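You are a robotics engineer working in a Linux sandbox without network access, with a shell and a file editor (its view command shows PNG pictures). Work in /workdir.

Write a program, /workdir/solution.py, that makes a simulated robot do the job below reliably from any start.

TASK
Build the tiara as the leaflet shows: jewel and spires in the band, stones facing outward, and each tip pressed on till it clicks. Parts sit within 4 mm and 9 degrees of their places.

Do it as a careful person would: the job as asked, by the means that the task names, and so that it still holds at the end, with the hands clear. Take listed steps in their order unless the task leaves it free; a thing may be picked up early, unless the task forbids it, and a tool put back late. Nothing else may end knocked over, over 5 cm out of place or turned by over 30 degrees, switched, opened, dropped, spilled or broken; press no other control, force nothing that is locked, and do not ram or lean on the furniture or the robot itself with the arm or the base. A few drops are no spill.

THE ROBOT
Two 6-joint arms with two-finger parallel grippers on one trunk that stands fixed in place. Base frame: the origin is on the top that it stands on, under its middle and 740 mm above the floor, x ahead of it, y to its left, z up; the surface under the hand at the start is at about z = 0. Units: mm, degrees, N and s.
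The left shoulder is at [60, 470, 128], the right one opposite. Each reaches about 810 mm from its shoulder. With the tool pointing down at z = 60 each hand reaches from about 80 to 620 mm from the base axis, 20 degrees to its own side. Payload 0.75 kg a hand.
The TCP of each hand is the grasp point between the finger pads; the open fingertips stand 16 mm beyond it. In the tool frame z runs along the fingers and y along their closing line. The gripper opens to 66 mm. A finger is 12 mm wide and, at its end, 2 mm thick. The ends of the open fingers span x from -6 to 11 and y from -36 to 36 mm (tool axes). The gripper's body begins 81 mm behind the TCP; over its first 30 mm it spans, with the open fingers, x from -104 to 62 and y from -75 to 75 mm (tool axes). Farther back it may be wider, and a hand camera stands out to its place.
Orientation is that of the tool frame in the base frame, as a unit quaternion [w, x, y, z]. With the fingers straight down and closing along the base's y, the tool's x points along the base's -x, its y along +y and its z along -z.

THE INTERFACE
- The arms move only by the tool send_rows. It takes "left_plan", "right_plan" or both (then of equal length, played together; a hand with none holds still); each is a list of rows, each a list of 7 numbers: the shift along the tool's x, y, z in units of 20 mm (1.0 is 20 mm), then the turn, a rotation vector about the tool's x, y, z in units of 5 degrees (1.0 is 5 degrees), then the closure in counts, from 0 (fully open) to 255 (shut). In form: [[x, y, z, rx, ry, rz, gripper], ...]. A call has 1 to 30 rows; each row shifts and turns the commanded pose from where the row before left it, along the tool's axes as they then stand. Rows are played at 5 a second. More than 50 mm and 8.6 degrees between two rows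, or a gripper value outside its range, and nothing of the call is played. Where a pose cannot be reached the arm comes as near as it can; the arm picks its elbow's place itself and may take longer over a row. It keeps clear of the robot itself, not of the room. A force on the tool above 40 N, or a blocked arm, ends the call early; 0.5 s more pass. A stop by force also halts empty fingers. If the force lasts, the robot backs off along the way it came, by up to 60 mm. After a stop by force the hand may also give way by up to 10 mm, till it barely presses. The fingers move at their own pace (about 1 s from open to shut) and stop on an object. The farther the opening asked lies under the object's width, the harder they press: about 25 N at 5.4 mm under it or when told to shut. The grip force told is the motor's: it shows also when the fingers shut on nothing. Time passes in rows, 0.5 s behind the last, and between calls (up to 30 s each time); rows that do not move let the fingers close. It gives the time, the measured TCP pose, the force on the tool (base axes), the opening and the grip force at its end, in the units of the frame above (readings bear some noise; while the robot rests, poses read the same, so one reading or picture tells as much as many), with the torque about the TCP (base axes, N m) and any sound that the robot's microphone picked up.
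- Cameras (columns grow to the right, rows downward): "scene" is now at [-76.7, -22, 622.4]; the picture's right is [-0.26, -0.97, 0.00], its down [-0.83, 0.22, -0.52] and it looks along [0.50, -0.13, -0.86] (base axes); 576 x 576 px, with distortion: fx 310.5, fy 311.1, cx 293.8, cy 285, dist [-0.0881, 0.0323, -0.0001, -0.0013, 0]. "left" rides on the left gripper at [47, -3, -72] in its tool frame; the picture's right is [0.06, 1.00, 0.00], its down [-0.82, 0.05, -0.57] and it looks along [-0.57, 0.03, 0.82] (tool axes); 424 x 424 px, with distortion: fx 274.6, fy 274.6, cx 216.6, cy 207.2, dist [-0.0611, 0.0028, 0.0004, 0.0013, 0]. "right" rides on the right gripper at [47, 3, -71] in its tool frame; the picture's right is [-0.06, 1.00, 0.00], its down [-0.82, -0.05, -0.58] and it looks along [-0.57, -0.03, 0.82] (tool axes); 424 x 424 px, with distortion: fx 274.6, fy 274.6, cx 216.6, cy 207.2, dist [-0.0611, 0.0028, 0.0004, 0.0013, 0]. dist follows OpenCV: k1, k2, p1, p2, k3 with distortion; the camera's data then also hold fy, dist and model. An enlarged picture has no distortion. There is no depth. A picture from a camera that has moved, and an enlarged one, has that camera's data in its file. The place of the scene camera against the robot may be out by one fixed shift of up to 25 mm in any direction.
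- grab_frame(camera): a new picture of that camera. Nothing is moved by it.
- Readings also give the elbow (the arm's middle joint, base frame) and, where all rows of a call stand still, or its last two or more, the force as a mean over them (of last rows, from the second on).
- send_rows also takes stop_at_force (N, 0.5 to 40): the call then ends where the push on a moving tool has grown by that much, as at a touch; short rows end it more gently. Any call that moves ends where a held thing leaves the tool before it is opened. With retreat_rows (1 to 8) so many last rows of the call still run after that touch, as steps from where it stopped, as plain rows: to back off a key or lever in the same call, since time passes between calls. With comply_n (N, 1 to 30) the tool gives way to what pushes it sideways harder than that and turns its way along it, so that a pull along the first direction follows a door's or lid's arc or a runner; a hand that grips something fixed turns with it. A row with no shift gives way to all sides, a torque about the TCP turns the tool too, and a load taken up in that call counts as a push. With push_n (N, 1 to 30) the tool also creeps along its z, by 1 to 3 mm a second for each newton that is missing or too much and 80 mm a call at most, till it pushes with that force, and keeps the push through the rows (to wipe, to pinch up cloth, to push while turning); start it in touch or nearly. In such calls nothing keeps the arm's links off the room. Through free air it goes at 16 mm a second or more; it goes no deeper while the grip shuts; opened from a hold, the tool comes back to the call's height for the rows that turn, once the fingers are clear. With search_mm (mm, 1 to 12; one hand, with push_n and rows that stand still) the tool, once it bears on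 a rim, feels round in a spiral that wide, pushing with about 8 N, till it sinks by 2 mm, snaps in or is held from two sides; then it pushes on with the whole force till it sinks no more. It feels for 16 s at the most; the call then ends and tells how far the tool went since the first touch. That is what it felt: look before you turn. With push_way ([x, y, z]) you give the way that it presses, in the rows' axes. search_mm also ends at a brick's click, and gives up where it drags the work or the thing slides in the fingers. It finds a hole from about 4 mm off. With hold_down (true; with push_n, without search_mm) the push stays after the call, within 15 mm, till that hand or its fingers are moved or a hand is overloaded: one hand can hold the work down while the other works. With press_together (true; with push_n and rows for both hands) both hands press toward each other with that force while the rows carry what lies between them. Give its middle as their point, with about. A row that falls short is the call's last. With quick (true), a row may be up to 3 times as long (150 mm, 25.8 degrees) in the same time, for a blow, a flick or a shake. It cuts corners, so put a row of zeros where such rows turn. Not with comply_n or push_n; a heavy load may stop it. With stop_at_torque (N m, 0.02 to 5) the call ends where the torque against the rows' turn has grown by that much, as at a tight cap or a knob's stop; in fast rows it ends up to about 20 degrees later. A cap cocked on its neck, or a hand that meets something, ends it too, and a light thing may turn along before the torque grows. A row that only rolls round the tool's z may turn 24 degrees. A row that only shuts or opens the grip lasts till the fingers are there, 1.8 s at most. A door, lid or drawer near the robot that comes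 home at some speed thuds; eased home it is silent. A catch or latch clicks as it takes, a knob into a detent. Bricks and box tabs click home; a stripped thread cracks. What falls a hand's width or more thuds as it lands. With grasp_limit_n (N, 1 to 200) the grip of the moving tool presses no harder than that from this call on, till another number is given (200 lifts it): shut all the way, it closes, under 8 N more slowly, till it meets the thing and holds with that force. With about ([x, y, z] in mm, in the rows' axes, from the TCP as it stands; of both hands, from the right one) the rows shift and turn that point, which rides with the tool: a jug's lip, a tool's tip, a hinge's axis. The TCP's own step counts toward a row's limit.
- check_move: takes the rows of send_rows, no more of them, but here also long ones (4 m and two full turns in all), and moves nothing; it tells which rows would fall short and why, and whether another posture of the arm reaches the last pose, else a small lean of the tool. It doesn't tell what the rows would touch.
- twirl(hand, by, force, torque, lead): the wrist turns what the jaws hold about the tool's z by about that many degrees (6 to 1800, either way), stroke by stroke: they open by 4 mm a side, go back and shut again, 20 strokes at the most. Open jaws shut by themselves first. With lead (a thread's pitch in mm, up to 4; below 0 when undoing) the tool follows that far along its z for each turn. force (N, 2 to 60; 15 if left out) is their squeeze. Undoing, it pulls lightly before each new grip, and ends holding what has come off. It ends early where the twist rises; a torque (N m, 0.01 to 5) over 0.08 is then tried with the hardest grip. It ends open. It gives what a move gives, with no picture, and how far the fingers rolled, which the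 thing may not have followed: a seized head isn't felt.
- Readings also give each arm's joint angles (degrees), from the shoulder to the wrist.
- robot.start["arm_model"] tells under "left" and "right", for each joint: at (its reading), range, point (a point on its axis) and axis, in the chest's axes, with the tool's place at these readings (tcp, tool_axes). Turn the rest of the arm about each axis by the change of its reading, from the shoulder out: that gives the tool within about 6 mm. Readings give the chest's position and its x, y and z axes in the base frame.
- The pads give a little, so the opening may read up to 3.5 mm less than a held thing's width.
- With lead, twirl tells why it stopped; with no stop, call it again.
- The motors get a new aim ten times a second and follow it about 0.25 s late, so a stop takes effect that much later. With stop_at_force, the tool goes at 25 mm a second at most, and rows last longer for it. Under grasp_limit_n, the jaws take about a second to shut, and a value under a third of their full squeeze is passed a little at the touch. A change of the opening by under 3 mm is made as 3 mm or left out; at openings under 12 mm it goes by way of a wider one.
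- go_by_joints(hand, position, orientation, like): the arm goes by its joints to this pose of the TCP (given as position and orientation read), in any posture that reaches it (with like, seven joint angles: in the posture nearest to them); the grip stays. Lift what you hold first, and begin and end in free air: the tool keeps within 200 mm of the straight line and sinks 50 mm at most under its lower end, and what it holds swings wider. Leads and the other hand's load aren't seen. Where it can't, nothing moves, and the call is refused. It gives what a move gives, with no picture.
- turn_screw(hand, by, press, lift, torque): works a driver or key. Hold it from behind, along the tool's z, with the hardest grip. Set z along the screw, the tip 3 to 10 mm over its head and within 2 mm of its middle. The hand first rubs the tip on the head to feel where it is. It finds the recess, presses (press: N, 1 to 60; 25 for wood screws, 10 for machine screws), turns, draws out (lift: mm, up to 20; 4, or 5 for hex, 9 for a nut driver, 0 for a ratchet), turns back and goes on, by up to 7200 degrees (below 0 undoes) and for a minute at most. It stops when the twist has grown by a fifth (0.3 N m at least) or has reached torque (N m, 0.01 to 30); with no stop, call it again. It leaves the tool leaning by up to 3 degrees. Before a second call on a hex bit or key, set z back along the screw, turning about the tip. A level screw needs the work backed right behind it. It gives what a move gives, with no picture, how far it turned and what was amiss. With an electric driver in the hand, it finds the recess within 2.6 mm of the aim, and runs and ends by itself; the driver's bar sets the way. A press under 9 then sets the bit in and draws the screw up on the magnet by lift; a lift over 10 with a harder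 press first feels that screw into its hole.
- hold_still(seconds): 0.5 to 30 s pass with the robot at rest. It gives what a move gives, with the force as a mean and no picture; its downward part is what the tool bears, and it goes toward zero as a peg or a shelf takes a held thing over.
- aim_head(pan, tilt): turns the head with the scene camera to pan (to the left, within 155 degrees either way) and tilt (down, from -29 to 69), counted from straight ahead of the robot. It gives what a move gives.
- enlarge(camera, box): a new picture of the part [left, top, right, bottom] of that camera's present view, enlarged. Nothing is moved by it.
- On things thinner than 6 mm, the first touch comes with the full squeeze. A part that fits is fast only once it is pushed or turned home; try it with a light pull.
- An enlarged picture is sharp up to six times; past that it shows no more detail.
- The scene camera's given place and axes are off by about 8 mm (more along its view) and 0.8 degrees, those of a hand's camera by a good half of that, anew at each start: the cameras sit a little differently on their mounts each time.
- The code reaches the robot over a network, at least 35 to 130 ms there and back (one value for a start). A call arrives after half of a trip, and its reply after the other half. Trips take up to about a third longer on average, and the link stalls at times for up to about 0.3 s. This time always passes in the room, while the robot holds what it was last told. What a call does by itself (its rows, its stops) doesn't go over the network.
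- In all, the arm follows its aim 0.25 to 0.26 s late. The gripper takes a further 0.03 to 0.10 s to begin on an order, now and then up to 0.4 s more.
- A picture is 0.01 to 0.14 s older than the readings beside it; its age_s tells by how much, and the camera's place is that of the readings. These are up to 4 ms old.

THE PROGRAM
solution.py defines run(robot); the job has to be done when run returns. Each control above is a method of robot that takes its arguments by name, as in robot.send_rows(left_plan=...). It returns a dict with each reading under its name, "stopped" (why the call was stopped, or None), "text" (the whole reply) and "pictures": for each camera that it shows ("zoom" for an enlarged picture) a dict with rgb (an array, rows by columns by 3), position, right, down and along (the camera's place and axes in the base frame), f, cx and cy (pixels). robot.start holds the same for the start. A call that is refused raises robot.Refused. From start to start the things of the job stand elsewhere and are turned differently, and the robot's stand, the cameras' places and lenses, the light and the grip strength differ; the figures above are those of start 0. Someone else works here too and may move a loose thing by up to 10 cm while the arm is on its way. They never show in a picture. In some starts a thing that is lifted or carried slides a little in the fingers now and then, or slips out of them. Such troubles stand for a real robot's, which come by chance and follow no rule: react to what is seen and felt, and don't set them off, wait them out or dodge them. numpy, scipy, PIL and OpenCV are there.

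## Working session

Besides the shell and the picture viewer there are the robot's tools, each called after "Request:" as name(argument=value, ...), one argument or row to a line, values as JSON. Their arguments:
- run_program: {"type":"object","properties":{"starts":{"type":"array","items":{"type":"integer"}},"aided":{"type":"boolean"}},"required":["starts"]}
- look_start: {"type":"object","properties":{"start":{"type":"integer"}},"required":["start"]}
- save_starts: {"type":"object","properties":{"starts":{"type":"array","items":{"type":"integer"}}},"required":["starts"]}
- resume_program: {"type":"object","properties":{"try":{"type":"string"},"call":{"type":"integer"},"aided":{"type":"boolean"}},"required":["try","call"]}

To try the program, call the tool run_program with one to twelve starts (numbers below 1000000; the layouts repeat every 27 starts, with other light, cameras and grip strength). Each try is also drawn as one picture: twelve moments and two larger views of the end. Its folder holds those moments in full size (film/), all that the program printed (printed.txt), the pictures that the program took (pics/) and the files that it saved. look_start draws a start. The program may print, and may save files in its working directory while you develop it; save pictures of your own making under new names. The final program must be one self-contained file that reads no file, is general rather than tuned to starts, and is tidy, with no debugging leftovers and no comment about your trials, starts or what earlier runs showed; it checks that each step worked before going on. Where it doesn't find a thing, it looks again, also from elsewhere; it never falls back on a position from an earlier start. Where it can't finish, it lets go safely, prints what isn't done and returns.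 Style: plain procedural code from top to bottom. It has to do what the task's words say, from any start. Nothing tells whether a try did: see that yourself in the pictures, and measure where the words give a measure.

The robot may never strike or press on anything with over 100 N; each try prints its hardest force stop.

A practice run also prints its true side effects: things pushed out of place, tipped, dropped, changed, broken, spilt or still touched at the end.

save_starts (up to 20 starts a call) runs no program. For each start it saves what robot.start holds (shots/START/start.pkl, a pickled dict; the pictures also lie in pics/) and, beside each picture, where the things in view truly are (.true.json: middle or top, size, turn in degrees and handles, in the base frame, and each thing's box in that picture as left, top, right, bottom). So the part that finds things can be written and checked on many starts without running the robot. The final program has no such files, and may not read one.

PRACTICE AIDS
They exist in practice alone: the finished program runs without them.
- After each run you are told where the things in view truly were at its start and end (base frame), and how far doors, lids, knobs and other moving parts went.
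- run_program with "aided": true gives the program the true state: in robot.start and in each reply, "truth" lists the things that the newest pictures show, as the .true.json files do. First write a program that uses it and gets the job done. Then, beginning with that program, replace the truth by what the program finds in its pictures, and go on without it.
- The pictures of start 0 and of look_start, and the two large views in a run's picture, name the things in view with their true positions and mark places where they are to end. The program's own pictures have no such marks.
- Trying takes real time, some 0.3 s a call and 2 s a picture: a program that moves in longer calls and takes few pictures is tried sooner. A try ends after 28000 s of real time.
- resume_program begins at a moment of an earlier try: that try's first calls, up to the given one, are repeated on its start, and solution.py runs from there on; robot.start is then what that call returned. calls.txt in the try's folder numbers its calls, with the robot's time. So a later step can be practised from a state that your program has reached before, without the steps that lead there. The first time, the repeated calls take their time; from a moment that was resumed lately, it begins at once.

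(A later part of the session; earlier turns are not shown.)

```bash
cd /workdir; cat src/90_main.py src/dbg.py; cat tools/ed.py tools/env.py t29.py t28.py 2>/dev/null; ls . tools
```

```text
# ---------------------------------------------------------------- the job

PATCHES = [np.array([x, y, 5.0]) for y in (160, -5, -170, -335, -500) for x in (150, 300, 450)]


def steps_left(cell, steps=INSERTIONS + PRESSINGS):
    return [step for step in steps if not built_in(cell, *step)]


def watch(cell, arm, point, distance, leans):
    """Takes the arm to where its camera faces the point. Tells whether there is such a place."""
    cloud, bearing = obstacles(cell, arm), azimuth_of(arm.links[0][:3, 3] - point)
    for lean in leans:
        for turn in (0, 40, -40, 90, -90, 150, -150):
            target = facing(arm, point, bearing + turn, lean, distance, 0.3)
            if feasible(cell, arm, target, cloud, FULL_OPENING, 20) is not None:
                travel(cell, arm, target, FULL_OPENING)
                return True
    return False


def search(cell):
    """Pictures of the whole table from the hands' cameras. It ends with a hand near the band."""
    views = []
    for arm, patches in ((cell.left, PATCHES[:6]), (cell.right, PATCHES[6:])):
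        for point in patches:
            if watch(cell, arm, point, 250, (-25, -10, 10)):
                views.append(look(cell, arm, point, 230))
        park(cell, arm)
    if not cell.band.missing:
        watch(cell, cell.right, cell.band.pose[:3, 3] + 50 * Z, 230, (20, 5, -10))
    return views


def follow_mats(cell):
    """Checks where the mats lie."""
    loosen_mats(cell, (3, 3, 3))
    if not all([calibrate(cell, look(cell, None, mat[:3, 3], 330)) for mat in cell.mats]):
        state, covariance = cell.state, cell.covariance
        loosen_mats(cell, (20, 20, 20))
        if not find_mats(cell):
            use_state(cell, state)
            cell.covariance = covariance
    lay_out_mats(cell)


def find_parts(cell, views):
    """Notes where all the parts are. Tells whether none is lacking."""
    if not find_band(cell, views):
        return False
    find_flat_parts(cell, views)
    find_tips(cell, views)
    return not any(part.missing for part in cell.parts) and not any(lack_of(cell, name) for name in TIPS)


def take_stock(cell):
    """Looks at the whole table with the arms out of the way, and from elsewhere if a part is lacking."""
    DBG.tag = 'stock'  #DBG
    for arm in cell.arms:
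        park(cell, arm)
    follow_mats(cell)
    views = [look(cell, None, point, 230) for point in PATCHES]
    if not find_parts(cell, views) or cell.setbacks in (2, 5):
        note('LACK', [p.name for p in cell.parts if p.missing], [lack_of(cell, name) for name in TIPS])  #DBG
        find_parts(cell, views + search(cell))
        note('LACK', [p.name for p in cell.parts if p.missing], [lack_of(cell, name) for name in TIPS])  #DBG
    if cell.band.missing:
        raise Trouble('the band was not found')


def choose_site(cell):
    """The pose of the band, flat on its mat, at which the tiara is easiest to build."""
    mat = cell.mats[BAND_MAT]
    sites = [pose(carry(mat, (x, y, 0.1)), Z * azimuth)
             for x, y in ((-18, 12), (8, 12), (-18, -12)) for azimuth in range(165, 256, 15)]
    return max(sites, key=lambda site: ease_of_building(cell, site))


def band_lies_well(cell):
    """Whether the band lies flat, at its site or where the rest is about as easy to build."""
    band = cell.band
    flat = band.pose[2, 2] > 0.999 and np.ptp(ground(cell, cloud_of([band]))) == 0
    return flat and (is_near(band.pose, cell.site, 10, 8) or with_guests(cell, band)[1:]
                     and ease_of_building(cell, band.pose) > ease_of_building(cell, cell.site) - 1.5)


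def set_up_band(cell):
    """Clears the band's site of loose parts, and sets the band there so that both arms can work on it."""
    note('SITE', cell.site[:3, 3], azimuth_of(cell.site[:3, 0]), ease_of_building(cell, cell.site))  #DBG
    for part in others_than(cell, cell.band):
        if part.name in TIPS + FLATS and part.host is None and not part.missing \
                and np.linalg.norm(carry(part.pose, part.shape.middle) - cell.site[:3, 3]) < BAND_ROOM:
            lay_out(cell, part)
    DBG.tag = 'band'  #DBG
    plan = come_over(cell, lambda: plan_move(cell, cell.band, [cell.site]))
    if plan is None:
        raise Trouble('the band cannot be moved to its mat')
    take(cell, plan)
    put_down(cell, plan.arm, plan.goal)
    park(cell, plan.arm)
    if not refit(cell, look_from_all(cell, cell.site[:3, 3], 230), cell.band,
                 freedom(cell.site, (2, 2, 0.2), (0.1, 0.1, 2)), 0.3, 0.3):
        raise Trouble('the band is not where it was put')


def let_go(cell, arm):
    """Puts what the hand still holds back into its holder, or else down on the table."""
    part = arm.load
    if part is None:
        return
    if not holding(arm):
        arm.load, part.missing = None, True
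        if part is not cell.band:
            put(cell, part, NOWHERE)
    elif arm.taken.host and arm.taken.host.name == 'holder':
        arm.taken.host = None
        put_in_holder(cell, arm, arm.taken.pose)
    else:
        at, cloud = arm.taken.tool @ arm.hold, obstacles(cell, arm)
        middle = carry(at, part.shape.middle)
        spots = [] if part is cell.band else [middle] + free_spots(cell, part, middle * [1, 1, 0], 400)
        goals = [shifted(at, (spot - middle) * [1, 1, 0] + Z * (ground(cell, spot) - lowest(part, at))) for spot in spots]
        put_down(cell, arm, next((goal for goal in goals if feasible(
            cell, arm, raised(goal, 3) @ inverse(arm.hold), cloud, margin=0.5) is not None), arm.taken.pose))


def build(cell):
    """Puts in the jewel and the spires, or once they are in, presses the tips on, in the leaflet's order.

    Only after several setbacks is a part that can't be got at put off till its neighbours are out of the way.
    """
    if cell.site is None:
        cell.site = choose_site(cell)
    if not band_lies_well(cell) and not (cell.setbacks >= 4 and cell.band.pose[2, 2] > 0.999):
        set_up_band(cell)
    in_order = cell.setbacks < 3
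    for name, socket in steps_left(cell, INSERTIONS) or steps_left(cell):
        try:
            (crown if name in TIPS else build_in)(cell, name, socket)
            cell.setbacks = 0
        except OutOfReach:
            if in_order:
                raise
            cell.setbacks += 1


def run(robot):
    cell = Record(robot=robot, scene_given=picture_pose(robot.start['pictures']['scene']), band=None, site=None,
                  parts=[], duds=[], sounds='', setbacks=0)
    cell.left, cell.right = cell.arms = [make_arm(robot, 'left'), make_arm(robot, 'right')]
    restore(cell)  #DBG
    for _ in range(30):
        try:
            if cell.band is None:
                get_ready(cell)
            for arm in cell.arms:
                let_go(cell, arm)
            take_stock(cell)
            if not steps_left(cell) or cell.setbacks >= 8:
                break
            build(cell)
        except (Trouble, robot.Refused) as trouble:
            note('TROUBLE', trouble)  #DBG
            if cell.band: look_from_all(cell, carry(tool_of(cell.last), PAD), 90)  #DBG
            print('Setback: %s.' % trouble)
            cell.setbacks += 1
            if cell.setbacks > 11:
                break
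    for arm in cell.arms if cell.band else ():
        try:
            let_go(cell, arm)
            park(cell, arm)
        except (Trouble, robot.Refused) as trouble:
            print('The %s hand is not clear: %s.' % (arm.name, trouble))
    left = ['%s at socket %s' % step for step in steps_left(cell)]
    print('Not done: %s.' % ', '.join(left) if left else 'The tiara is built.')
import pickle, time
np.set_printoptions(precision=2, suppress=True, linewidth=200)
DBG = Record(moves=[], views=[], lines=[], tag='', calls=0, t0=time.time(), keep=True)
def note(*a):
    if a[0] in ('TROUBLE', 'PLAN'): snapshot()
    DBG.lines.append('[%d v%d] ' % (DBG.calls, len(DBG.views)) + ' '.join(str(x) for x in a))
def log_move(cell, arm, reply):
    cell.last = arm
    DBG.moves.append(dict(call=DBG.calls, tag=DBG.tag, arm=arm.name, aim=arm.aim.copy(), q=arm.q.copy(), bias=arm.bias.copy(), tool=tool_of(arm), force=arm.force, opening=arm.opening, time=reply['time'], grip_force=reply[arm.name + '_grip_force'], extra={k: v for k, v in reply.items() if k != 'text' and not k.startswith(('left', 'right', 'chest', 'head ', 'pictures', 'time'))}))
    if reply['stopped']: note('STOP', reply['stopped'])
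    for line in reply['text'].split('\n'):
        if not line.startswith(('left', 'right', 'chest', 'head ', 'time')): note('TEXT', line)
def log_view(cell, view):
    view.index = len(DBG.views)
    DBG.views.append(dict(call=DBG.calls, tag=DBG.tag, arm=view.arm and view.arm.name, f=view.f, centre=view.centre, q=view.q, pose=view.pose.copy(), opening=view.arm and view.arm.opening, arms=[(a.q.copy(), a.opening) for a in cell.arms], mount=view.arm and view.arm.mount.copy()))
    DBG.views[-1]['png'] = cv2.imencode('.jpg', view.rgb.astype(np.uint8)[:, :, ::-1], [cv2.IMWRITE_JPEG_QUALITY, 98, cv2.IMWRITE_JPEG_SAMPLING_FACTOR, cv2.IMWRITE_JPEG_SAMPLING_FACTOR_444])[1]
def plain(x):
    if isinstance(x, Record): return {k: plain(v) for k, v in vars(x).items() if k not in ('robot', 'reply', 'shape', 'rgb', 'gradients', 'limbs', 'last', 'last_fit')} | {'__rec': 1}
    if isinstance(x, (list, tuple)): return [plain(v) for v in x]
    return x
def dump(cell):
    open('notes.txt', 'w').write('\n'.join(DBG.lines) + '\nreal %.0f s\n' % (time.time() - DBG.t0))
    start = dict(cell.robot.start)
    pickle.dump(dict(moves=DBG.moves, views=DBG.views, fits=DBG.fits, cell=plain(cell), start=start, snaps=DBG.snaps), open('log.pkl', 'wb'))
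DBG.fits = []
def log_fit(views, thing, indices, fitness, start, slack):
    DBG.last_fit = dict(views=[v.index for v in views], poses=[v.pose.copy() for v in views], name=getattr(thing, 'name', ''), pose=thing.pose.copy(), start=start, points=[carry(thing.pose, thing.shape.points[i]).astype(np.float32) for i in indices], fitness=fitness.astype(np.float16), slack=slack, doubt=np.sqrt(np.diag(thing.doubt)))
    if DBG.last_fit['name'] in TIPS and __import__('sys')._getframe(2).f_code.co_name == 'fit_resting_tip':
        thing.last_fit = DBG.last_fit; return
    DBG.fits.append(DBG.last_fit)
    if DBG.keep: note('fit', len(DBG.fits) - 1, DBG.last_fit['name'], 'views', DBG.last_fit['views'], 'n', [len(i) for i in indices], 'score %.2f' % fitness.mean(), 'moved', gap_between(start, thing.pose), 'slack %.2f' % np.abs(slack).max())
def state(tag, cell, arm, target):
    note(tag, 'err', gap_between(target, tool_of(arm)), 'F', arm.force, 'w', arm.opening, cell.reply[arm.name + '_grip_force'], 'q', arm.q.round())

DBG.snaps = {}
RESUME = None
class Saver(pickle.Pickler):
    def persistent_id(self, x):
        if isinstance(x, Counted): return 'robot'
        if x is getattr(DBG.cell, 'reply', 0): return 'reply'
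        if isinstance(x, Record):
            return next((k for k, v in SHAPES.items() if v is x), None)
class Loader(pickle.Unpickler):
    def persistent_load(self, k):
        return SHAPES.get(k)
def snapshot():
    import io
    f = io.BytesIO(); Saver(f).dump(DBG.cell); DBG.snaps[DBG.calls] = f.getvalue()
def restore(cell):
    import io
    DBG.cell = cell
    if RESUME:
        robot = cell.robot
        if RESUME[1] in DBG.old.get('snaps', ()):
            vars(cell).update(vars(Loader(io.BytesIO(DBG.old['snaps'][RESUME[1]])).load())); cell.robot = robot
        else:
            take_reply(cell, robot.hold_still(seconds=0.5))
            for arm in cell.arms:
                arm.aim = aim_for(arm, arm.q, 0, 0); align_aim(cell, arm)
class Counted:
    def __init__(self, robot):
        self.robot, self.start, self.Refused = robot, robot.start, robot.Refused
    def __getattr__(self, name):
        def call(**options):
            DBG.calls += 1
            return getattr(self.robot, name)(**options)
        return call
_run = run
def run(robot):
    robot = Counted(robot)
    if RESUME:
        DBG.old = pickle.load(open('/workdir/runs/%s/log.pkl' % RESUME[0], 'rb')); robot.start = DBG.old['start']; DBG.calls = RESUME[1]
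    try:
        _run(robot)
    finally:
        dump(DBG.cell)
def sub(f,a,b):
    f=f if '/' in f or f.endswith('.py') else __import__('glob').glob('/workdir/src/%s*.py'%f)[0]
    s=open(f).read(); assert s.count(a)>=1,(f,a); open(f,'w').write(s.replace(a,b))
def func(f,name,text):
    """replaces a whole top-level function"""
    import re
    f=__import__('glob').glob('/workdir/src/%s*.py'%f)[0]; s=open(f).read()
    m=re.search(r'^def %s\(.*?(?=^\S|\Z)'%name,s,re.S|re.M); assert m,name
    open(f,'w').write(s[:m.start()]+(text.strip('\n')+'\n\n\n' if text.strip() else '')+s[m.end():])
# loads the program's sources into one namespace for offline work
import sys, pickle, glob, json, os, time
sys.path.insert(0,'/workdir/tools')
for _f in sorted(glob.glob('/workdir/src/[0-9]*.py'))+['/workdir/src/dbg.py']:
    exec(compile(open(_f).read(), _f, 'exec'))
from mont import mont
def unplain(x):
    if isinstance(x, dict) and x.get('__rec'): return Record(**{k: unplain(v) for k, v in x.items() if k != '__rec'})
    if isinstance(x, list): return [unplain(v) for v in x]
    return x
def load(d):
    L = pickle.load(open(d + '/log.pkl', 'rb'))
    cell = L['cell'] if isinstance(L['cell'], Record) else unplain(L['cell'])
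    cell.left, cell.right = cell.arms
    cell.robot = Record(start=L['start']); cell.scene_given = getattr(cell, 'scene_given', picture_pose(L['start']['pictures']['scene'])); cell.setbacks = 0; cell.duds = []
    views = []; W = {}
    for i, v in enumerate(L['views']):
        r = Record(**v); r.index = i; r.limbs = [l for a, (q, w) in zip(cell.arms, v.get('arms', ())) for l in limbs(a, q, w) if a.name != v['arm'] or l.name == 'finger']; r.arm = getattr(cell, v['arm']) if v['arm'] else None
        r.wood = wood_hue(np.asarray(L['start']['pictures'][v['arm'] or 'scene']['rgb']) + 6.0) if i < 1000 and (v['arm'] or 'scene') not in W else W[v['arm'] or 'scene']; W[v['arm'] or 'scene'] = r.wood
        views.append(r)
    cell.fits = L.get('fits')
    for p in getattr(cell, 'parts', []) + getattr(cell, 'fixtures', []): p.shape = SHAPES[p.name]; p.missing = getattr(p, 'missing', False)
    return cell, views, L['moves']
def pic(v):
    v.rgb = cv2.imdecode(v.png, 1)[:, :, ::-1].astype(np.float32); return v
def plane(v, T, xr, yr, g=0.05, grid=2):
    """picture laid on the xy plane of pose T, with a grid; x to the right, y up"""
    xs = np.arange(xr[0], xr[1], g); ys = np.arange(yr[1], yr[0], -g)
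    x, y = np.meshgrid(xs, ys)
    px = project(v, carry(T, np.dstack([x, y, 0 * x]))).astype(np.float32)
    im = cv2.remap(pic(v).rgb, px, None, cv2.INTER_CUBIC).clip(0, 255).astype(np.uint8)[:, :, ::-1].copy()
    o = im.copy()
    for a in np.arange(np.ceil(xr[0] / grid) * grid, xr[1], grid):
        c = int(round((a - xr[0]) / g)); cv2.line(o, (c, 0), (c, 9999), (0, 255, 0), 1); cv2.putText(im, '%g' % a, (c + 2, 12), 0, 0.38, (0, 255, 255), 1); cv2.putText(o, '%g' % a, (c + 2, 12), 0, 0.38, (0, 255, 255), 1)
    for a in np.arange(np.ceil(yr[0] / grid) * grid, yr[1], grid):
        c = int(round((yr[1] - a) / g)); cv2.line(o, (0, c), (9999, c), (0, 255, 0), 1); cv2.putText(im, '%g' % a, (2, c - 2), 0, 0.38, (0, 255, 255), 1); cv2.putText(o, '%g' % a, (2, c - 2), 0, 0.38, (0, 255, 255), 1)
    return cv2.addWeighted(im, 0.7, o, 0.3, 0)
def side(ims, out='/workdir/v/s.png'):
    h = max(i.shape[0] for i in ims)
    cv2.imwrite(out, np.hstack([np.vstack([i, np.zeros((h - len(i), i.shape[1], 3), np.uint8)]) for i in ims]))
def triangulate(vs, pxs):
    A = np.zeros((3, 3)); b = np.zeros(3)
    for v, p in zip(vs, pxs):
        r = rays(v, np.array(p, float)); M = np.eye(3) - np.outer(r, r); A += M; b += M @ v.pose[:3, 3]
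    return np.linalg.solve(A, b)
def pic(v):
    if getattr(v,'rgb',None) is None: v.rgb = cv2.imdecode(v.png, 1)[:, :, ::-1].astype(np.float32); v.gradients = None
    return v
def draw(V, *fits, k=2, crop=False):
    """pictures of the fits' views with the model's points: green where borne out"""
    ims = {}
    for F in fits:
        n = 0
        for i, P, pts in zip(F['views'], F['poses'], F['points']):
            v = pic(V[i]); v = Record(**vars(v)); v.pose = P
            if i not in ims:
                ims[i] = cv2.resize(v.rgb[:, :, ::-1].astype(np.uint8), None, fx=k, fy=k, interpolation=cv2.INTER_CUBIC)
                cv2.putText(ims[i], '%d %s %.2f' % (i, F['name'], F['fitness'].mean()), (3, 14), 0, 0.5, (0, 255, 255), 1)
            for p, f in zip(project(v, pts), F['fitness'][n:]):
                cv2.circle(ims[i], tuple(int(c) for c in np.round(((p + 0.5) * k - 0.5) * 16)), 14, (0, 255, 0) if f > 0.4 else (0, 0, 255), -1, cv2.LINE_AA, 4)
            n += len(pts)
    return list(ims.values())
def tune(score, params, steps, rounds=3, show=True):
    """coordinate search; params dict, steps dict"""
    best = score(params)
    for r in range(rounds):
        for k, s in steps.items():
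            s = s * 0.5 ** r
            for sign in (1, -1):
                ok = False
                for _ in range(6):
                    p = dict(params); p[k] += sign * s; v = score(p)
                    if v <= best: break
                    best, params, ok = v, p, True
                if ok: break
        if show: print('%.3f' % best, {k: round(float(v), 2) for k, v in params.items()})
    score(params)
    return params
class Still:
    """a robot that only gives enlargements of its start pictures"""
    def __init__(s, n): s.start = pickle.load(open('/workdir/shots/%d/start.pkl' % n, 'rb')); s.n = n
    def enlarge(s, camera, box):
        p = s.start['pictures'][camera]; n = len(p['rgb']); k = n / (box[2] - box[0])
        K = np.array([[p['f'], 0, p['cx']], [0, p.get('fy', p['f']), p['cy']], [0, 0, 1]])
        K2 = np.array([[p['f'] * k, 0, (p['cx'] - box[0] + .5) * k - .5], [0, p['f'] * k, (p['cy'] - box[1] + .5) * k - .5], [0, 0, 1]])
        return {'pictures': {'zoom': dict(p, rgb=cv2.undistort(np.array(p['rgb']), K, np.array(p['dist']), None, K2), f=K2[0, 0], cx=K2[0, 2], cy=K2[1, 2])}}
def truth(n): return json.load(open(glob.glob('/workdir/shots/%d/pics/*scene.true.json' % n)[0]))['things']
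def still_cell(n):
    robot = Still(n); cell = Record(robot=robot, scene_given=picture_pose(robot.start['pictures']['scene']), setbacks=0, duds=[])
    cell.left, cell.right = cell.arms = [make_arm(robot, 'left'), make_arm(robot, 'right')]
    start_filter(cell); return cell
exec(open('/workdir/tools/env.py').read())
import io, resource, cProfile, pstats
def snap(d, call=None):
    L=pickle.load(open(d+'/log.pkl','rb')); S=L['snaps']
    c=Loader(io.BytesIO(S[call or min(S)])).load(); c.robot=Record(start=L['start']); return c
if __name__=='__main__':
    cell=snap(sys.argv[1]); t=time.time()
    pr=cProfile.Profile(); pr.enable(); s=choose_site(cell); pr.disable()
    print(time.time()-t, resource.getrusage(0).ru_maxrss/1e3)
    pstats.Stats(pr).sort_stats('cumtime').print_stats(14)
exec(open('/workdir/tools/env.py').read())
cell,V,M=load('runs/025_start56')
arm=cell.right
for m in M:
    if m['extra'].get('stopped'):
        q=m['q']; fr=chain(arm.bent_links,q); L=limbs(arm,q)
        up=cloud_of([L[-1]]); fo=cloud_of([L[-2]])
        print(m['call'],'q',q.round(),'elbow',fr[2][:3,3].round(),'ymin upper %.0f fore %.0f'%(up[:,1].min(),fo[:,1].min()),'wall dist %.1f %.1f'%(distance_to(cell.walls[1],up).min(),distance_to(cell.walls[1],fo).min()),m['force'])
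# nearest approach to the wall in all runs without a stop
for d in sorted(glob.glob('runs/025*')+glob.glob('runs/020*')):
    if not os.path.exists(d+'/log.pkl'): continue
    L=pickle.load(open(d+'/log.pkl','rb')); c=unplain(L['cell']); arm=c.arms[1]
    ms=[m for m in L['moves'] if m['arm']=='right' and m['q'][1]<5 and not m['extra'].get('stopped')]
    r=min((distance_to(c.walls[1],cloud_of([limbs(arm,m['q'])[-1]])).min(),m['call'],m['q'][:3].round().tolist()) for m in ms)
    print(d[5:],'%.0f'%r[0],r[1:],[l.split('wall')[1] for l in open(d+'/notes.txt').read().split('\n') if 'room' in l])
.:
__pycache__
build.sh
cal1.py
cal2.py
cal3.py
cal_0.pkl
cal_10.pkl
cal_17.pkl
dyn.py
e.py
e10.py
e2.py
e3.py
e4.py
e4b.py
e5.py
e6.py
e7.py
e8.py
e9.py
exp_base.py
kin.py
o1.txt
o2.txt
pics
resume.sh
runs
shots
solution.py
src
src_019
src_020
src_025
start0
t1.py
t10.py
t11.py
t12.py
t13.py
t14.py
t15.py
t16.py
t17.py
t18.py
t19.py
t2.py
t20.py
t21.py
t22.py
t23.py
t24.py
t25.py
t26.py
t27.py
t28.py
t29.py
t3.py
t30.py
t4.py
t5.py
t6.py
t7.py
t8.py
t9.py
tools
v
x1.py

tools:
ed.py
env.py
fits.py
lg.py
mont.py
presses.py
```

```bash
cd /workdir; export OMP_NUM_THREADS=1; grep -nE "TROUBLE|STOP|LACK|PLAN|SHORT" runs/025_start56/notes.txt | cut -c1-190 | tail -50; python t28.py 2>&1 | cut -c1-220
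```

```text
153:[114 v78] PLAN pearl tip right ease 5.0 opening 24 lean [14, 14] [ 338.01 -147.82    7.93] [ 397.3 -313.8    0. ]
160:[134 v81] PLAN band right ease 4.9 opening 26 lean [7, 0] [ 188.49 -109.02   11.11] [258.5  -99.09   8.1 ]
168:[163 v88] PLAN front jewel right ease 3.3 opening 22 lean [25, 24] [167.2  139.49  10.18] [ 181.31 -121.07   12.28]
197:[206 v103] PLAN tallest spire left ease 4.0 opening 16 lean [24, 24] [171.4  184.84  10.  ] [ 190.05 -118.11   12.63]
219:[247 v116] PLAN tall spire right ease 4.0 opening 16 lean [35, 34] [303.39 124.77  10.16] [ 202.69 -143.57   12.66]
241:[286 v129] PLAN tall spire left ease 4.8 opening 16 lean [24, 25] [306.99 175.67  10.13] [187.86 -90.54  12.75]
281:[348 v151] PLAN medium spire right ease 5.0 opening 16 lean [24, 24] [231.11  82.96  10.15] [ 222.69 -161.52   12.9 ]
303:[389 v164] PLAN medium spire left ease 4.3 opening 16 lean [15, 15] [233.45 134.96  10.25] [196.08 -64.39  12.88]
343:[451 v186] PLAN short spire right ease 5.0 opening 16 lean [14, 14] [226.    35.18  10.13] [ 248.55 -170.59   12.94]
365:[487 v199] PLAN short spire left ease 4.3 opening 16 lean [15, 15] [161.65  94.65  10.17] [213.44 -43.42  12.71]
387:[522 v212] PLAN shortest spire right ease 5.0 opening 16 lean [14, 15] [157.71  40.75  10.11] [ 275.85 -169.79   12.76]
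415:[568 v228] PLAN shortest spire left ease 3.7 opening 16 lean [15, 15] [236.11 176.59  10.18] [237.73 -30.46  12.81]
484:[664 v296] PLAN crystal tip right ease 3.6 opening 24 lean [38, 51] [ 252.03 -418.97    6.95] [ 189.99 -117.58   93.28]
514:[705 v308] PLAN crystal tip right ease 4.0 opening 24 lean [45, 44] [ 349.33 -295.48   15.1 ] [ 223.24 -160.62   71.  ]
548:[746 v323] PLAN crystal tip right ease 5.0 opening 24 lean [14, 15] [ 226.27 -314.91   14.92] [ 292.8  -336.01   14.92]
555:[765 v326] PLAN crystal tip right ease 3.6 opening 24 lean [38, 51] [ 292.8  -336.01   14.92] [196.08 -64.73  71.23]
584:[807 v338] PLAN crystal tip right ease 4.7 opening 24 lean [0, 0] [ 122.97 -246.65    7.  ] [ 347.3  -284.8    14.92]
591:[828 v341] PLAN crystal tip right ease 4.0 opening 24 lean [45, 44] [ 347.3  -284.8    14.92] [ 276.3  -168.07   53.24]
620:[869 v353] PLAN crystal tip right ease 3.5 opening 19 lean [0, 0] [ 140.67 -311.56    6.99] [ 347.3  -284.8    14.92]
621:[873 v353] STOP stopped in row 14 (right hand): the arm was blocked (upper arm on something outside); the commanded pose is now the measured one
629:[874 v353] TROUBLE stopped in row 14 (right hand): the arm was blocked (upper arm on something outside); the commanded pose is now the measured one
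677:[935 v411] PLAN crystal tip right ease 3.4 opening 19 lean [0, 0] [ 140.73 -311.55    6.97] [ 347.3  -284.8    14.92]
682:[938 v411] STOP stopped in row 18 (right hand): the arm was blocked (upper arm on something outside); the commanded pose is now the measured one
689:[939 v411] TROUBLE stopped in row 18 (right hand): the arm was blocked (upper arm on something outside); the commanded pose is now the measured one
735:[1000 v469] LACK [] [0, 0]
873:[1087 v521] LACK [] [0, 0]
874:[1087 v521] PLAN crystal tip right ease 3.9 opening 19 lean [0, 0] [ 140.76 -311.22    7.2 ] [ 347.3  -284.8    14.92]
879:[1090 v521] STOP stopped in row 11 (right hand): the arm was blocked (upper arm on something outside); the commanded pose is now the measured one
887:[1091 v521] TROUBLE stopped in row 11 (right hand): the arm was blocked (upper arm on something outside); the commanded pose is now the measured one
933:[1152 v579] PLAN crystal tip right ease 3.4 opening 19 lean [0, 0] [ 140.78 -311.45    6.98] [ 347.3  -284.8    14.92]
938:[1155 v579] STOP stopped in row 18 (right hand): the arm was blocked (upper arm on something outside); the commanded pose is now the measured one
946:[1156 v579] TROUBLE stopped in row 18 (right hand): the arm was blocked (upper arm on something outside); the commanded pose is now the measured one
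993:[1217 v637] PLAN crystal tip right ease 3.4 opening 19 lean [0, 0] [ 140.78 -311.45    6.98] [ 347.3  -284.8    14.92]
998:[1220 v637] STOP stopped in row 18 (right hand): the arm was blocked (upper arm on something outside); the commanded pose is now the measured one
1006:[1221 v637] TROUBLE stopped in row 18 (right hand): the arm was blocked (upper arm on something outside); the commanded pose is now the measured one
1052:[1282 v695] LACK [] [0, 0]
1192:[1369 v747] LACK [] [0, 0]
1193:[1369 v747] PLAN crystal tip right ease 3.7 opening 19 lean [0, 0] [ 140.73 -311.3     7.11] [ 347.3  -284.8    14.92]
1198:[1372 v747] STOP stopped in row 10 (right hand): the arm was blocked (upper arm on something outside); the commanded pose is now the measured one
1205:[1373 v747] TROUBLE stopped in row 10 (right hand): the arm was blocked (upper arm on something outside); the commanded pose is now the measured one
1249:[1434 v805] PLAN crystal tip right ease 3.4 opening 19 lean [0, 0] [ 140.79 -311.42    6.98] [ 347.3  -284.8    14.92]
1254:[1437 v805] STOP stopped in row 18 (right hand): the arm was blocked (upper arm on something outside); the commanded pose is now the measured one
1262:[1438 v805] TROUBLE stopped in row 18 (right hand): the arm was blocked (upper arm on something outside); the commanded pose is now the measured one
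1310:[1499 v863] PLAN crystal tip right ease 2.5 opening 19 lean [20, 15] [ 140.74 -311.39    6.98] [ 347.3  -284.8    14.92]
1348:[1517 v866] PLAN crystal tip right ease 3.0 opening 24 lean [30, 59] [ 347.3  -284.8    14.92] [237.65 -30.21  53.28]
1443:[1562 v878] PLAN pearl tip right ease 5.0 opening 24 lean [15, 15] [ 395.41 -316.75   -0.52] [ 202.13 -142.46   81.34]
1534:[1605 v890] PLAN pearl tip right ease 5.0 opening 24 lean [14, 14] [ 345.64 -412.44   -0.61] [187.22 -90.69  81.41]
1626:[1648 v902] PLAN pearl tip right ease 5.0 opening 24 lean [24, 24] [ 212.68 -426.52   -0.54] [ 248.49 -169.46   62.36]
1718:[1691 v914] PLAN pearl tip right ease 2.7 opening 24 lean [38, 51] [ 419.28 -357.64    6.64] [213.76 -43.19  62.26]
873 q [ 58. -23. 148.   6.  54. -22.] elbow [  28. -517.  429.] ymin upper -580 fore -579 wall dist -3.3 -1.9 [-2.9 -1.  -1.7]
938 q [ 52. -23. 146.   3.  58. -25.] elbow [  21. -516.  428.] ymin upper -579 fore -579 wall dist -2.1 -1.9 [-1.8 -2.4 -3.7]
1090 q [ 62. -22. 150.   1.  53. -14.] elbow [  31. -518.  429.] ymin upper -581 fore -578 wall dist -4.0 -1.8 [ 5.8 11.4 -6.4]
1155 q [ 52. -23. 146.   3.  58. -25.] elbow [  21. -516.  428.] ymin upper -579 fore -579 wall dist -1.9 -1.9 [-0.4 -4.1 -3.1]
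1220 q [ 51. -23. 146.   3.  58. -26.] elbow [  20. -516.  428.] ymin upper -579 fore -579 wall dist -1.9 -1.9 [-2.  -0.4 -3.5]
1372 q [ 62. -22. 149.   1.  54. -13.] elbow [  31. -518.  429.] ymin upper -581 fore -578 wall dist -4.0 -1.8 [0.  2.  2.2]
1437 q [ 52. -23. 146.   3.  58. -25.] elbow [  21. -516.  428.] ymin upper -579 fore -579 wall dist -2.1 -2.0 [-1.7 -1.  -3.4]
020_start33 42 (58, [63.0, -23.0, 128.0]) [' -627 -0.01', ' -634 0.01', ' -633 -0.01']
020_start34 29 (58, [69.0, -24.0, 129.0]) [' -619 -0.00', ' -633 -0.01', ' -630 -0.01']
020_start39 31 (43, [13.0, -28.0, 124.0]) [' -573 -0.01', ' -575 -0.01', ' -583 -0.00']
020_start41 37 (60, [52.0, -26.0, 131.0]) [' -638 -0.00', ' -633 -0.01', ' -633 -0.00']
020_start42 22 (842, [53.0, -15.0, 155.0]) [' -577 -0.02', ' -575 -0.01', ' -579 0.01']
020_start43 23 (45, [40.0, -19.0, 117.0]) [' -575 -0.01', ' -582 -0.00', ' -583 -0.00']
025_start45 36 (60, [65.0, -23.0, 129.0]) [' -624 0.00', ' -632 -0.00', ' -631 -0.01']
025_start46 31 (45, [62.0, -15.0, 113.0]) [' -554 -0.00', ' -579 -0.00', ' -584 -0.00']
025_start47 38 (54, [41.0, -15.0, 118.0]) [' -572 0.00', ' -581 0.00', ' -585 0.02']
025_start49 -5 (696, [57.0, -22.0, 154.0]) [' -563 0.01', ' -579 -0.02', ' -583 0.01']
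025_start50 40 (60, [64.0, -23.0, 128.0]) [' -648 0.01', ' -633 0.01', ' -629 -0.01']
025_start51 23 (45, [41.0, -20.0, 117.0]) [' -578 0.00', ' -583 -0.02', ' -586 -0.00']
025_start52 28 (60, [58.0, -27.0, 132.0]) [' -639 0.01', ' -639 0.00', ' -635 0.00']
025_start53 24 (904, [41.0, -18.0, 148.0]) [' -574 -0.01', ' -580 0.01', ' -586 0.01']
025_start55 19 (755, [31.0, -23.0, 148.0]) [' -594 0.00', ' -580 -0.01', ' -585 0.00']
025_start56 -4 (1096, [62.0, -22.0, 150.0]) [' -584 0.01', ' -580 0.01', ' -581 0.00']
025_start57 20 (60, [56.0, -28.0, 132.0]) [' -645 0.01', ' -636 -0.02', ' -633 -0.01']
```

```bash
cd /workdir; for s in 49 52; do echo == $s; grep -nE "TROUBLE|LACK|PLAN|again" runs/025_start$s/notes.txt | cut -c1-170 | tail -62; done
```

```text
== 49
153:[139 v85] PLAN front jewel right ease 3.1 opening 22 lean [24, 24] [196.05 136.16  10.37] [ 165.61 -122.59   12.49]
181:[179 v100] PLAN tallest spire left ease 4.1 opening 16 lean [25, 24] [196.41 183.05  10.04] [ 174.38 -120.17   12.78]
203:[216 v113] PLAN tall spire right ease 3.0 opening 16 lean [35, 35] [331.93 131.94  10.18] [ 186.59 -144.91   12.75]
226:[253 v125] PLAN tall spire left ease 4.8 opening 16 lean [24, 25] [330.96 181.08  10.14] [172.6  -92.64  12.77]
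248:[291 v138] PLAN medium spire right ease 4.7 opening 16 lean [24, 25] [261.24  84.83  10.32] [ 207.55 -163.48   12.75]
276:[335 v154] PLAN medium spire left ease 4.4 opening 16 lean [15, 15] [262.51 134.48  10.34] [181.22 -66.88  12.87]
298:[372 v167] PLAN short spire right ease 5.0 opening 16 lean [14, 15] [258.67  35.97  10.24] [ 233.14 -172.97   12.78]
326:[419 v183] PLAN short spire left ease 4.4 opening 16 lean [15, 15] [192.86  89.78  10.22] [198.84 -45.89  12.69]
361:[467 v202] PLAN shortest spire right ease 5.0 opening 16 lean [14, 15] [189.68  38.5   10.23] [ 260.48 -172.1    12.59]
390:[509 v218] PLAN shortest spire left ease 3.8 opening 16 lean [15, 15] [263.03 182.32  10.16] [223.39 -33.21  12.72]
459:[608 v289] PLAN crystal tip right ease 5.0 opening 24 lean [0, 0] [ 426.54 -249.34    6.99] [ 289.51 -339.3    14.92]
460:[614 v292] again 0.95 crystal tip [ 417.56 -249.9     8.  ] [ 417.56 -249.9     7.03]
466:[628 v292] PLAN crystal tip right ease 3.6 opening 24 lean [38, 51] [ 289.51 -339.3    14.92] [ 174.95 -120.62   93.36]
467:[635 v295] again 0.77 crystal tip [ 297.3 -342.8   16. ] [ 297.3  -343.8    14.92]
469:[635 v295] again 0.32 crystal tip [ 291.3 -371.8   16. ] [ 254.98 -349.89   14.94]
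518:[692 v313] PLAN crystal tip right ease 2.5 opening 24 lean [30, 59] [ 263.86 -351.34   14.96] [ 207.5  -163.58   71.16]
519:[699 v316] again 0.89 crystal tip [ 252.98 -349.89   16.  ] [ 254.98 -349.89   14.94]
521:[699 v316] again 0.56 crystal tip [ 257.98 -372.89   16.  ] [ 255.57 -409.99    7.  ]
548:[729 v325] PLAN crystal tip right ease 2.4 opening 24 lean [29, 59] [ 253.72 -418.79    6.99] [181.43 -67.04  71.13]
549:[736 v328] again 0.84 crystal tip [ 258.57 -383.99   16.  ] [ 255.57 -409.99    7.  ]
550:[736 v328] again 0.69 crystal tip [ 258.57 -405.99    8.  ] [ 255.57 -409.99    7.  ]
552:[736 v328] PLAN crystal tip right ease 5.0 opening 24 lean [15, 15] [ 256.66 -408.53   -0.77] [181.43 -67.04  71.13]
553:[741 v331] again 0.92 crystal tip [ 255.61 -409.52    8.  ] [ 256.61 -408.52    8.23]
555:[741 v331] again 0.34 crystal tip [ 283.61 -421.52    8.  ] [ 290.64 -416.63    7.13]
557:[741 v331] PLAN crystal tip right ease 2.4 opening 24 lean [30, 59] [ 254.01 -418.7     7.6 ] [181.43 -67.04  71.13]
558:[746 v334] again 0.84 crystal tip [ 258.81 -383.88   16.  ] [ 255.81 -409.88    7.6 ]
559:[746 v334] again 0.72 crystal tip [ 258.81 -405.88    8.  ] [ 255.81 -409.88    7.6 ]
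561:[746 v334] PLAN crystal tip right ease 5.0 opening 24 lean [14, 15] [ 256.45 -408.54   -0.83] [181.43 -67.04  71.13]
562:[751 v337] again 0.92 crystal tip [ 255.41 -409.55    8.  ] [ 256.41 -408.55    8.17]
564:[751 v337] again 0.33 crystal tip [ 283.41 -421.55    8.  ] [ 290.64 -416.63    7.13]
566:[751 v337] TROUBLE the crystal tip is hard to make out
604:[813 v395] PLAN crystal tip right ease 2.5 opening 24 lean [29, 59] [ 253.76 -418.72    6.98] [181.31 -67.01  71.42]
605:[820 v398] again 0.84 crystal tip [ 258.6  -383.91   16.  ] [ 255.6  -409.91    7.  ]
606:[820 v398] again 0.67 crystal tip [ 256.6  -403.91    8.  ] [ 255.6  -409.91    7.  ]
608:[820 v398] TROUBLE the crystal tip is not where it was
648:[882 v456] LACK [] [0, 0]
734:[969 v508] LACK [] [0, 0]
735:[969 v508] PLAN crystal tip right ease 3.0 opening 19 lean [29, 59] [ 253.97 -418.55    7.07] [181.16 -67.09  71.44]
736:[976 v511] again 0.84 crystal tip [ 258.77 -382.73   16.  ] [ 255.77 -409.73    7.13]
737:[976 v511] again 0.72 crystal tip [ 258.77 -405.73    8.  ] [ 255.77 -409.73    7.13]
739:[976 v511] PLAN crystal tip right ease 4.6 opening 24 lean [0, 0] [ 256.43 -408.5    -0.88] [181.16 -67.09  71.44]
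740:[982 v514] again 0.91 crystal tip [ 255.38 -408.46    8.  ] [ 256.38 -408.46    8.12]
742:[982 v514] PLAN crystal tip right ease 2.9 opening 19 lean [29, 59] [ 253.82 -418.58    7.48] [181.16 -67.09  71.44]
743:[988 v517] again 0.84 crystal tip [ 258.84 -382.81   16.  ] [ 255.84 -409.81    7.5 ]
744:[988 v517] again 0.73 crystal tip [ 258.84 -405.81    8.  ] [ 255.84 -409.81    7.5 ]
778:[1033 v529] PLAN crystal tip right ease 3.3 opening 19 lean [15, 15] [ 140.14 -349.67    7.02] [ 297.3  -334.8    14.92]
779:[1040 v532] again 0.90 crystal tip [ 136.19 -356.75    8.  ] [ 136.19 -357.75    7.17]
785:[1052 v532] PLAN crystal tip right ease 4.0 opening 24 lean [45, 44] [ 297.3  -334.8    14.92] [ 260.26 -172.71   53.32]
786:[1060 v535] again 0.75 crystal tip [ 298.3 -343.8   16. ] [ 297.3  -343.8    14.92]
814:[1094 v544] PLAN crystal tip right ease 5.0 opening 24 lean [15, 15] [ 244.07 -455.41    6.83] [ 297.3  -334.8    14.92]
815:[1101 v547] again 0.94 crystal tip [ 234.75 -457.84    8.  ] [ 235.75 -458.84    6.88]
821:[1115 v547] PLAN crystal tip right ease 4.0 opening 24 lean [45, 44] [ 297.3  -334.8    14.92] [223.79 -33.65  53.55]
822:[1123 v550] again 0.66 crystal tip [ 297.3 -342.8   16. ] [ 297.3  -343.8    14.92]
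872:[1181 v568] PLAN pearl tip right ease 5.0 opening 24 lean [14, 15] [ 366.6  -287.46    8.15] [ 186.56 -145.16   81.48]
873:[1188 v571] again 0.57 pearl tip [ 365.54 -287.4    16.  ] [ 366.54 -287.4    17.15]
902:[1223 v580] PLAN pearl tip right ease 5.0 opening 24 lean [15, 14] [ 120.5  -234.8     0.34] [172.97 -93.47  81.58]
903:[1231 v583] again 0.48 pearl tip [ 120.46 -233.81    8.  ] [ 120.46 -234.81    9.34]
931:[1263 v592] PLAN pearl tip right ease 5.0 opening 24 lean [0, 0] [ 371.2  -436.98   -0.24] [ 232.88 -173.24   62.61]
932:[1270 v595] again 0.46 pearl tip [ 354.15 -434.95    8.  ] [ 354.79 -435.06    6.86]
934:[1270 v595] again 0.45 pearl tip [ 372.15 -437.95    8.  ] [ 371.15 -436.95    8.76]
974:[1318 v610] PLAN pearl tip right ease 3.6 opening 24 lean [38, 51] [ 356.06 -443.65    7.52] [199.13 -45.83  62.58]
975:[1325 v613] again 0.41 pearl tip [ 352.71 -436.75    8.  ] [ 354.71 -434.75    7.49]
== 52
403:[528 v225] PLAN shortest spire right ease 4.5 opening 16 lean [0, 0] [316.93 -20.84  10.18] [ 362.74 -188.79   12.86]
425:[567 v238] PLAN shortest spire left ease 4.0 opening 16 lean [34, 35] [384.49 122.82  10.2 ] [ 238.6  -114.92   12.69]
497:[675 v312] PLAN crystal tip right ease 3.6 opening 24 lean [37, 51] [ 423.76 -466.05    6.8 ] [ 265.8  -211.38   93.32]
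498:[681 v315] again 0.86 crystal tip [ 433.6  -463.37    8.  ] [ 432.6  -464.37    6.86]
526:[715 v324] PLAN crystal tip right ease 5.0 opening 24 lean [14, 15] [ 305.33 -290.87   15.14] [ 347.3  -384.8    14.92]
527:[723 v327] again 0.92 crystal tip [ 295.33 -292.06   16.  ] [ 296.33 -291.06   15.12]
533:[735 v327] PLAN crystal tip right ease 4.0 opening 24 lean [45, 44] [ 347.3  -384.8    14.92] [ 318.99 -218.93   71.35]
534:[743 v330] again 0.90 crystal tip [ 349.3 -396.8   16. ] [ 347.3  -393.8    14.92]
561:[777 v339] PLAN crystal tip right ease 5.0 opening 24 lean [14, 15] [ 417.39 -399.65   15.13] [ 339.51 -389.3    14.92]
562:[784 v342] again 0.93 crystal tip [ 426.76 -396.36   16.  ] [ 425.76 -396.36   15.15]
568:[800 v342] PLAN crystal tip right ease 4.0 opening 24 lean [45, 44] [ 339.51 -389.3    14.92] [ 232.99 -168.89   71.41]
569:[807 v345] again 0.89 crystal tip [ 349.3 -395.8   16. ] [ 347.3  -393.8    14.92]
603:[850 v357] PLAN crystal tip right ease 2.6 opening 24 lean [14, 15] [ 194.73 -419.98    6.81] [ 339.51 -389.3    14.92]
604:[858 v360] again 0.93 crystal tip [ 204.73 -418.77    8.  ] [ 203.73 -419.77    6.88]
610:[871 v360] PLAN crystal tip right ease 4.0 opening 24 lean [45, 44] [ 339.51 -389.3    14.92] [ 362.9  -187.64   53.33]
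611:[878 v363] again 0.82 crystal tip [ 348.3 -394.8   16. ] [ 347.3  -393.8    14.92]
645:[920 v375] PLAN crystal tip right ease 2.3 opening 19 lean [14, 15] [ 259.19 -282.3     6.83] [ 347.3  -384.8    14.92]
646:[927 v378] again 0.80 crystal tip [ 254.88 -275.4     8.  ] [ 254.88 -274.4     6.79]
648:[927 v378] PLAN crystal tip right ease 4.4 opening 24 lean [35, 35] [ 253.83 -273.98   -0.54] [ 347.3 -393.8    8. ]
649:[933 v381] again 0.74 crystal tip [ 254.79 -276.02    8.  ] [ 253.79 -274.02    8.46]
651:[933 v381] PLAN crystal tip right ease 2.3 opening 24 lean [15, 15] [ 249.06 -266.76   11.96] [ 347.3  -384.8    14.92]
652:[939 v384] again 0.72 crystal tip [ 255.8  -276.68    8.  ] [ 253.8  -273.68    8.69]
654:[939 v384] PLAN crystal tip right ease 1.7 opening 19 lean [14, 15] [ 259.38 -282.13    6.7 ] [ 347.3  -384.8    14.92]
655:[946 v387] again 0.79 crystal tip [ 254.78 -274.39    8.  ] [ 254.78 -274.39    6.64]
657:[946 v387] TROUBLE the crystal tip is hard to make out
691:[1007 v445] PLAN crystal tip right ease 2.2 opening 19 lean [14, 15] [ 259.03 -282.3     6.93] [ 347.3  -384.8    14.92]
692:[1013 v448] again 0.81 crystal tip [ 254.69 -275.42    8.  ] [ 254.69 -274.42    6.89]
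694:[1013 v448] PLAN crystal tip right ease 4.0 opening 24 lean [15, 14] [ 253.92 -274.03   -0.61] [ 347.3 -393.8    8. ]
695:[1019 v451] again 0.81 crystal tip [ 254.87 -275.06    8.  ] [ 253.87 -274.06    8.39]
697:[1019 v451] PLAN crystal tip right ease 3.0 opening 19 lean [38, 38] [ 249.48 -265.42    7.88] [ 339.51 -339.3    14.92]
698:[1025 v454] again 0.78 crystal tip [ 254.71 -275.36    8.  ] [ 253.71 -273.36    7.82]
700:[1025 v454] PLAN crystal tip right ease 2.4 opening 24 lean [15, 15] [ 249.21 -266.76   12.14] [ 347.3  -384.8    14.92]
701:[1033 v457] again 0.70 crystal tip [ 255.98 -276.63    8.  ] [ 253.98 -273.63    8.83]
703:[1033 v457] TROUBLE the crystal tip is hard to make out
737:[1095 v515] LACK [] [0, 0]
807:[1184 v567] LACK [] [0, 0]
808:[1184 v567] PLAN crystal tip right ease 2.3 opening 24 lean [15, 15] [ 249.15 -266.3    11.67] [ 347.3  -384.8    14.92]
809:[1190 v570] again 0.98 crystal tip [ 253.94 -272.15    8.  ] [ 253.94 -273.15    8.33]
811:[1190 v570] PLAN crystal tip right ease 1.9 opening 24 lean [22, 45] [ 249.82 -269.93   15.49] [ 351.8  -386.01   14.92]
812:[1195 v573] again 0.80 crystal tip [ 255.28 -275.09    8.  ] [ 253.28 -273.09    7.81]
814:[1195 v573] PLAN crystal tip right ease 3.2 opening 24 lean [42, 25] [ 254.99 -271.08   -1.  ] [ 347.3 -393.8    8. ]
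815:[1200 v576] again 0.96 crystal tip [ 252.1  -288.63   16.  ] [ 254.1  -273.63    7.59]
817:[1200 v576] again 0.32 crystal tip [ 255.1  -274.63    8.  ] [ 254.1  -273.63    7.59]
819:[1200 v576] PLAN crystal tip right ease 2.2 opening 24 lean [20, 0] [ 249.28 -265.99   10.46] [ 339.51 -389.3    14.92]
820:[1205 v579] again 0.81 crystal tip [ 254.72 -274.51    8.  ] [ 253.72 -273.51    8.29]
822:[1205 v579] TROUBLE the crystal tip is hard to make out
854:[1266 v637] PLAN crystal tip right ease 2.0 opening 24 lean [15, 15] [ 249.69 -266.98   10.6 ] [ 347.3  -384.8    14.92]
855:[1272 v640] again 0.99 crystal tip [ 253.44 -272.82    8.  ] [ 254.44 -273.82    7.18]
861:[1285 v640] PLAN crystal tip right ease 4.0 opening 19 lean [45, 44] [ 347.3  -384.8    14.92] [ 238.9  -115.3    53.12]
862:[1292 v643] again 0.84 crystal tip [ 349.3 -395.8   16. ] [ 347.3  -393.8    14.92]
891:[1327 v652] PLAN pearl tip right ease 5.0 opening 24 lean [14, 14] [ 185.96 -292.65   -0.2 ] [ 291.74 -220.53   81.09]
892:[1334 v655] again 0.58 pearl tip [ 185.89 -292.56    8.  ] [ 185.89 -292.56    8.8 ]
926:[1373 v667] PLAN pearl tip right ease 5.0 opening 24 lean [15, 14] [ 297.64 -493.25   -0.34] [ 245.01 -193.53   80.99]
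927:[1380 v670] again 0.51 pearl tip [ 297.64 -493.27    8.  ] [ 297.64 -493.27    8.66]
955:[1413 v679] PLAN pearl tip right ease 5.0 opening 24 lean [25, 24] [ 194.67 -192.54   -0.18] [ 344.27 -207.71   62.08]
956:[1420 v682] again 0.55 pearl tip [ 195.54 -192.49    8.  ] [ 194.54 -192.49    8.82]
984:[1457 v691] PLAN pearl tip right ease 4.0 opening 24 lean [16, 45] [ 248.66 -475.15   14.88] [ 339.51 -389.3    15.  ]
985:[1465 v694] again 0.58 pearl tip [ 251.03 -477.79    8.  ] [ 251.03 -478.79    6.99]
987:[1465 v694] PLAN pearl tip right ease 5.0 opening 24 lean [15, 14] [ 250.31 -477.53   -0.13] [ 347.3 -393.8    8. ]
988:[1471 v697] again 0.46 pearl tip [ 250.3  -478.64    8.  ] [ 250.3  -477.64    8.87]
994:[1485 v697] PLAN pearl tip right ease 4.9 opening 24 lean [25, 24] [ 347.3 -393.8    8. ] [ 230.75 -142.12   61.87]
995:[1492 v700] again 0.70 pearl tip [ 348.3 -394.8   16. ] [ 347.3 -393.8   17. ]
```

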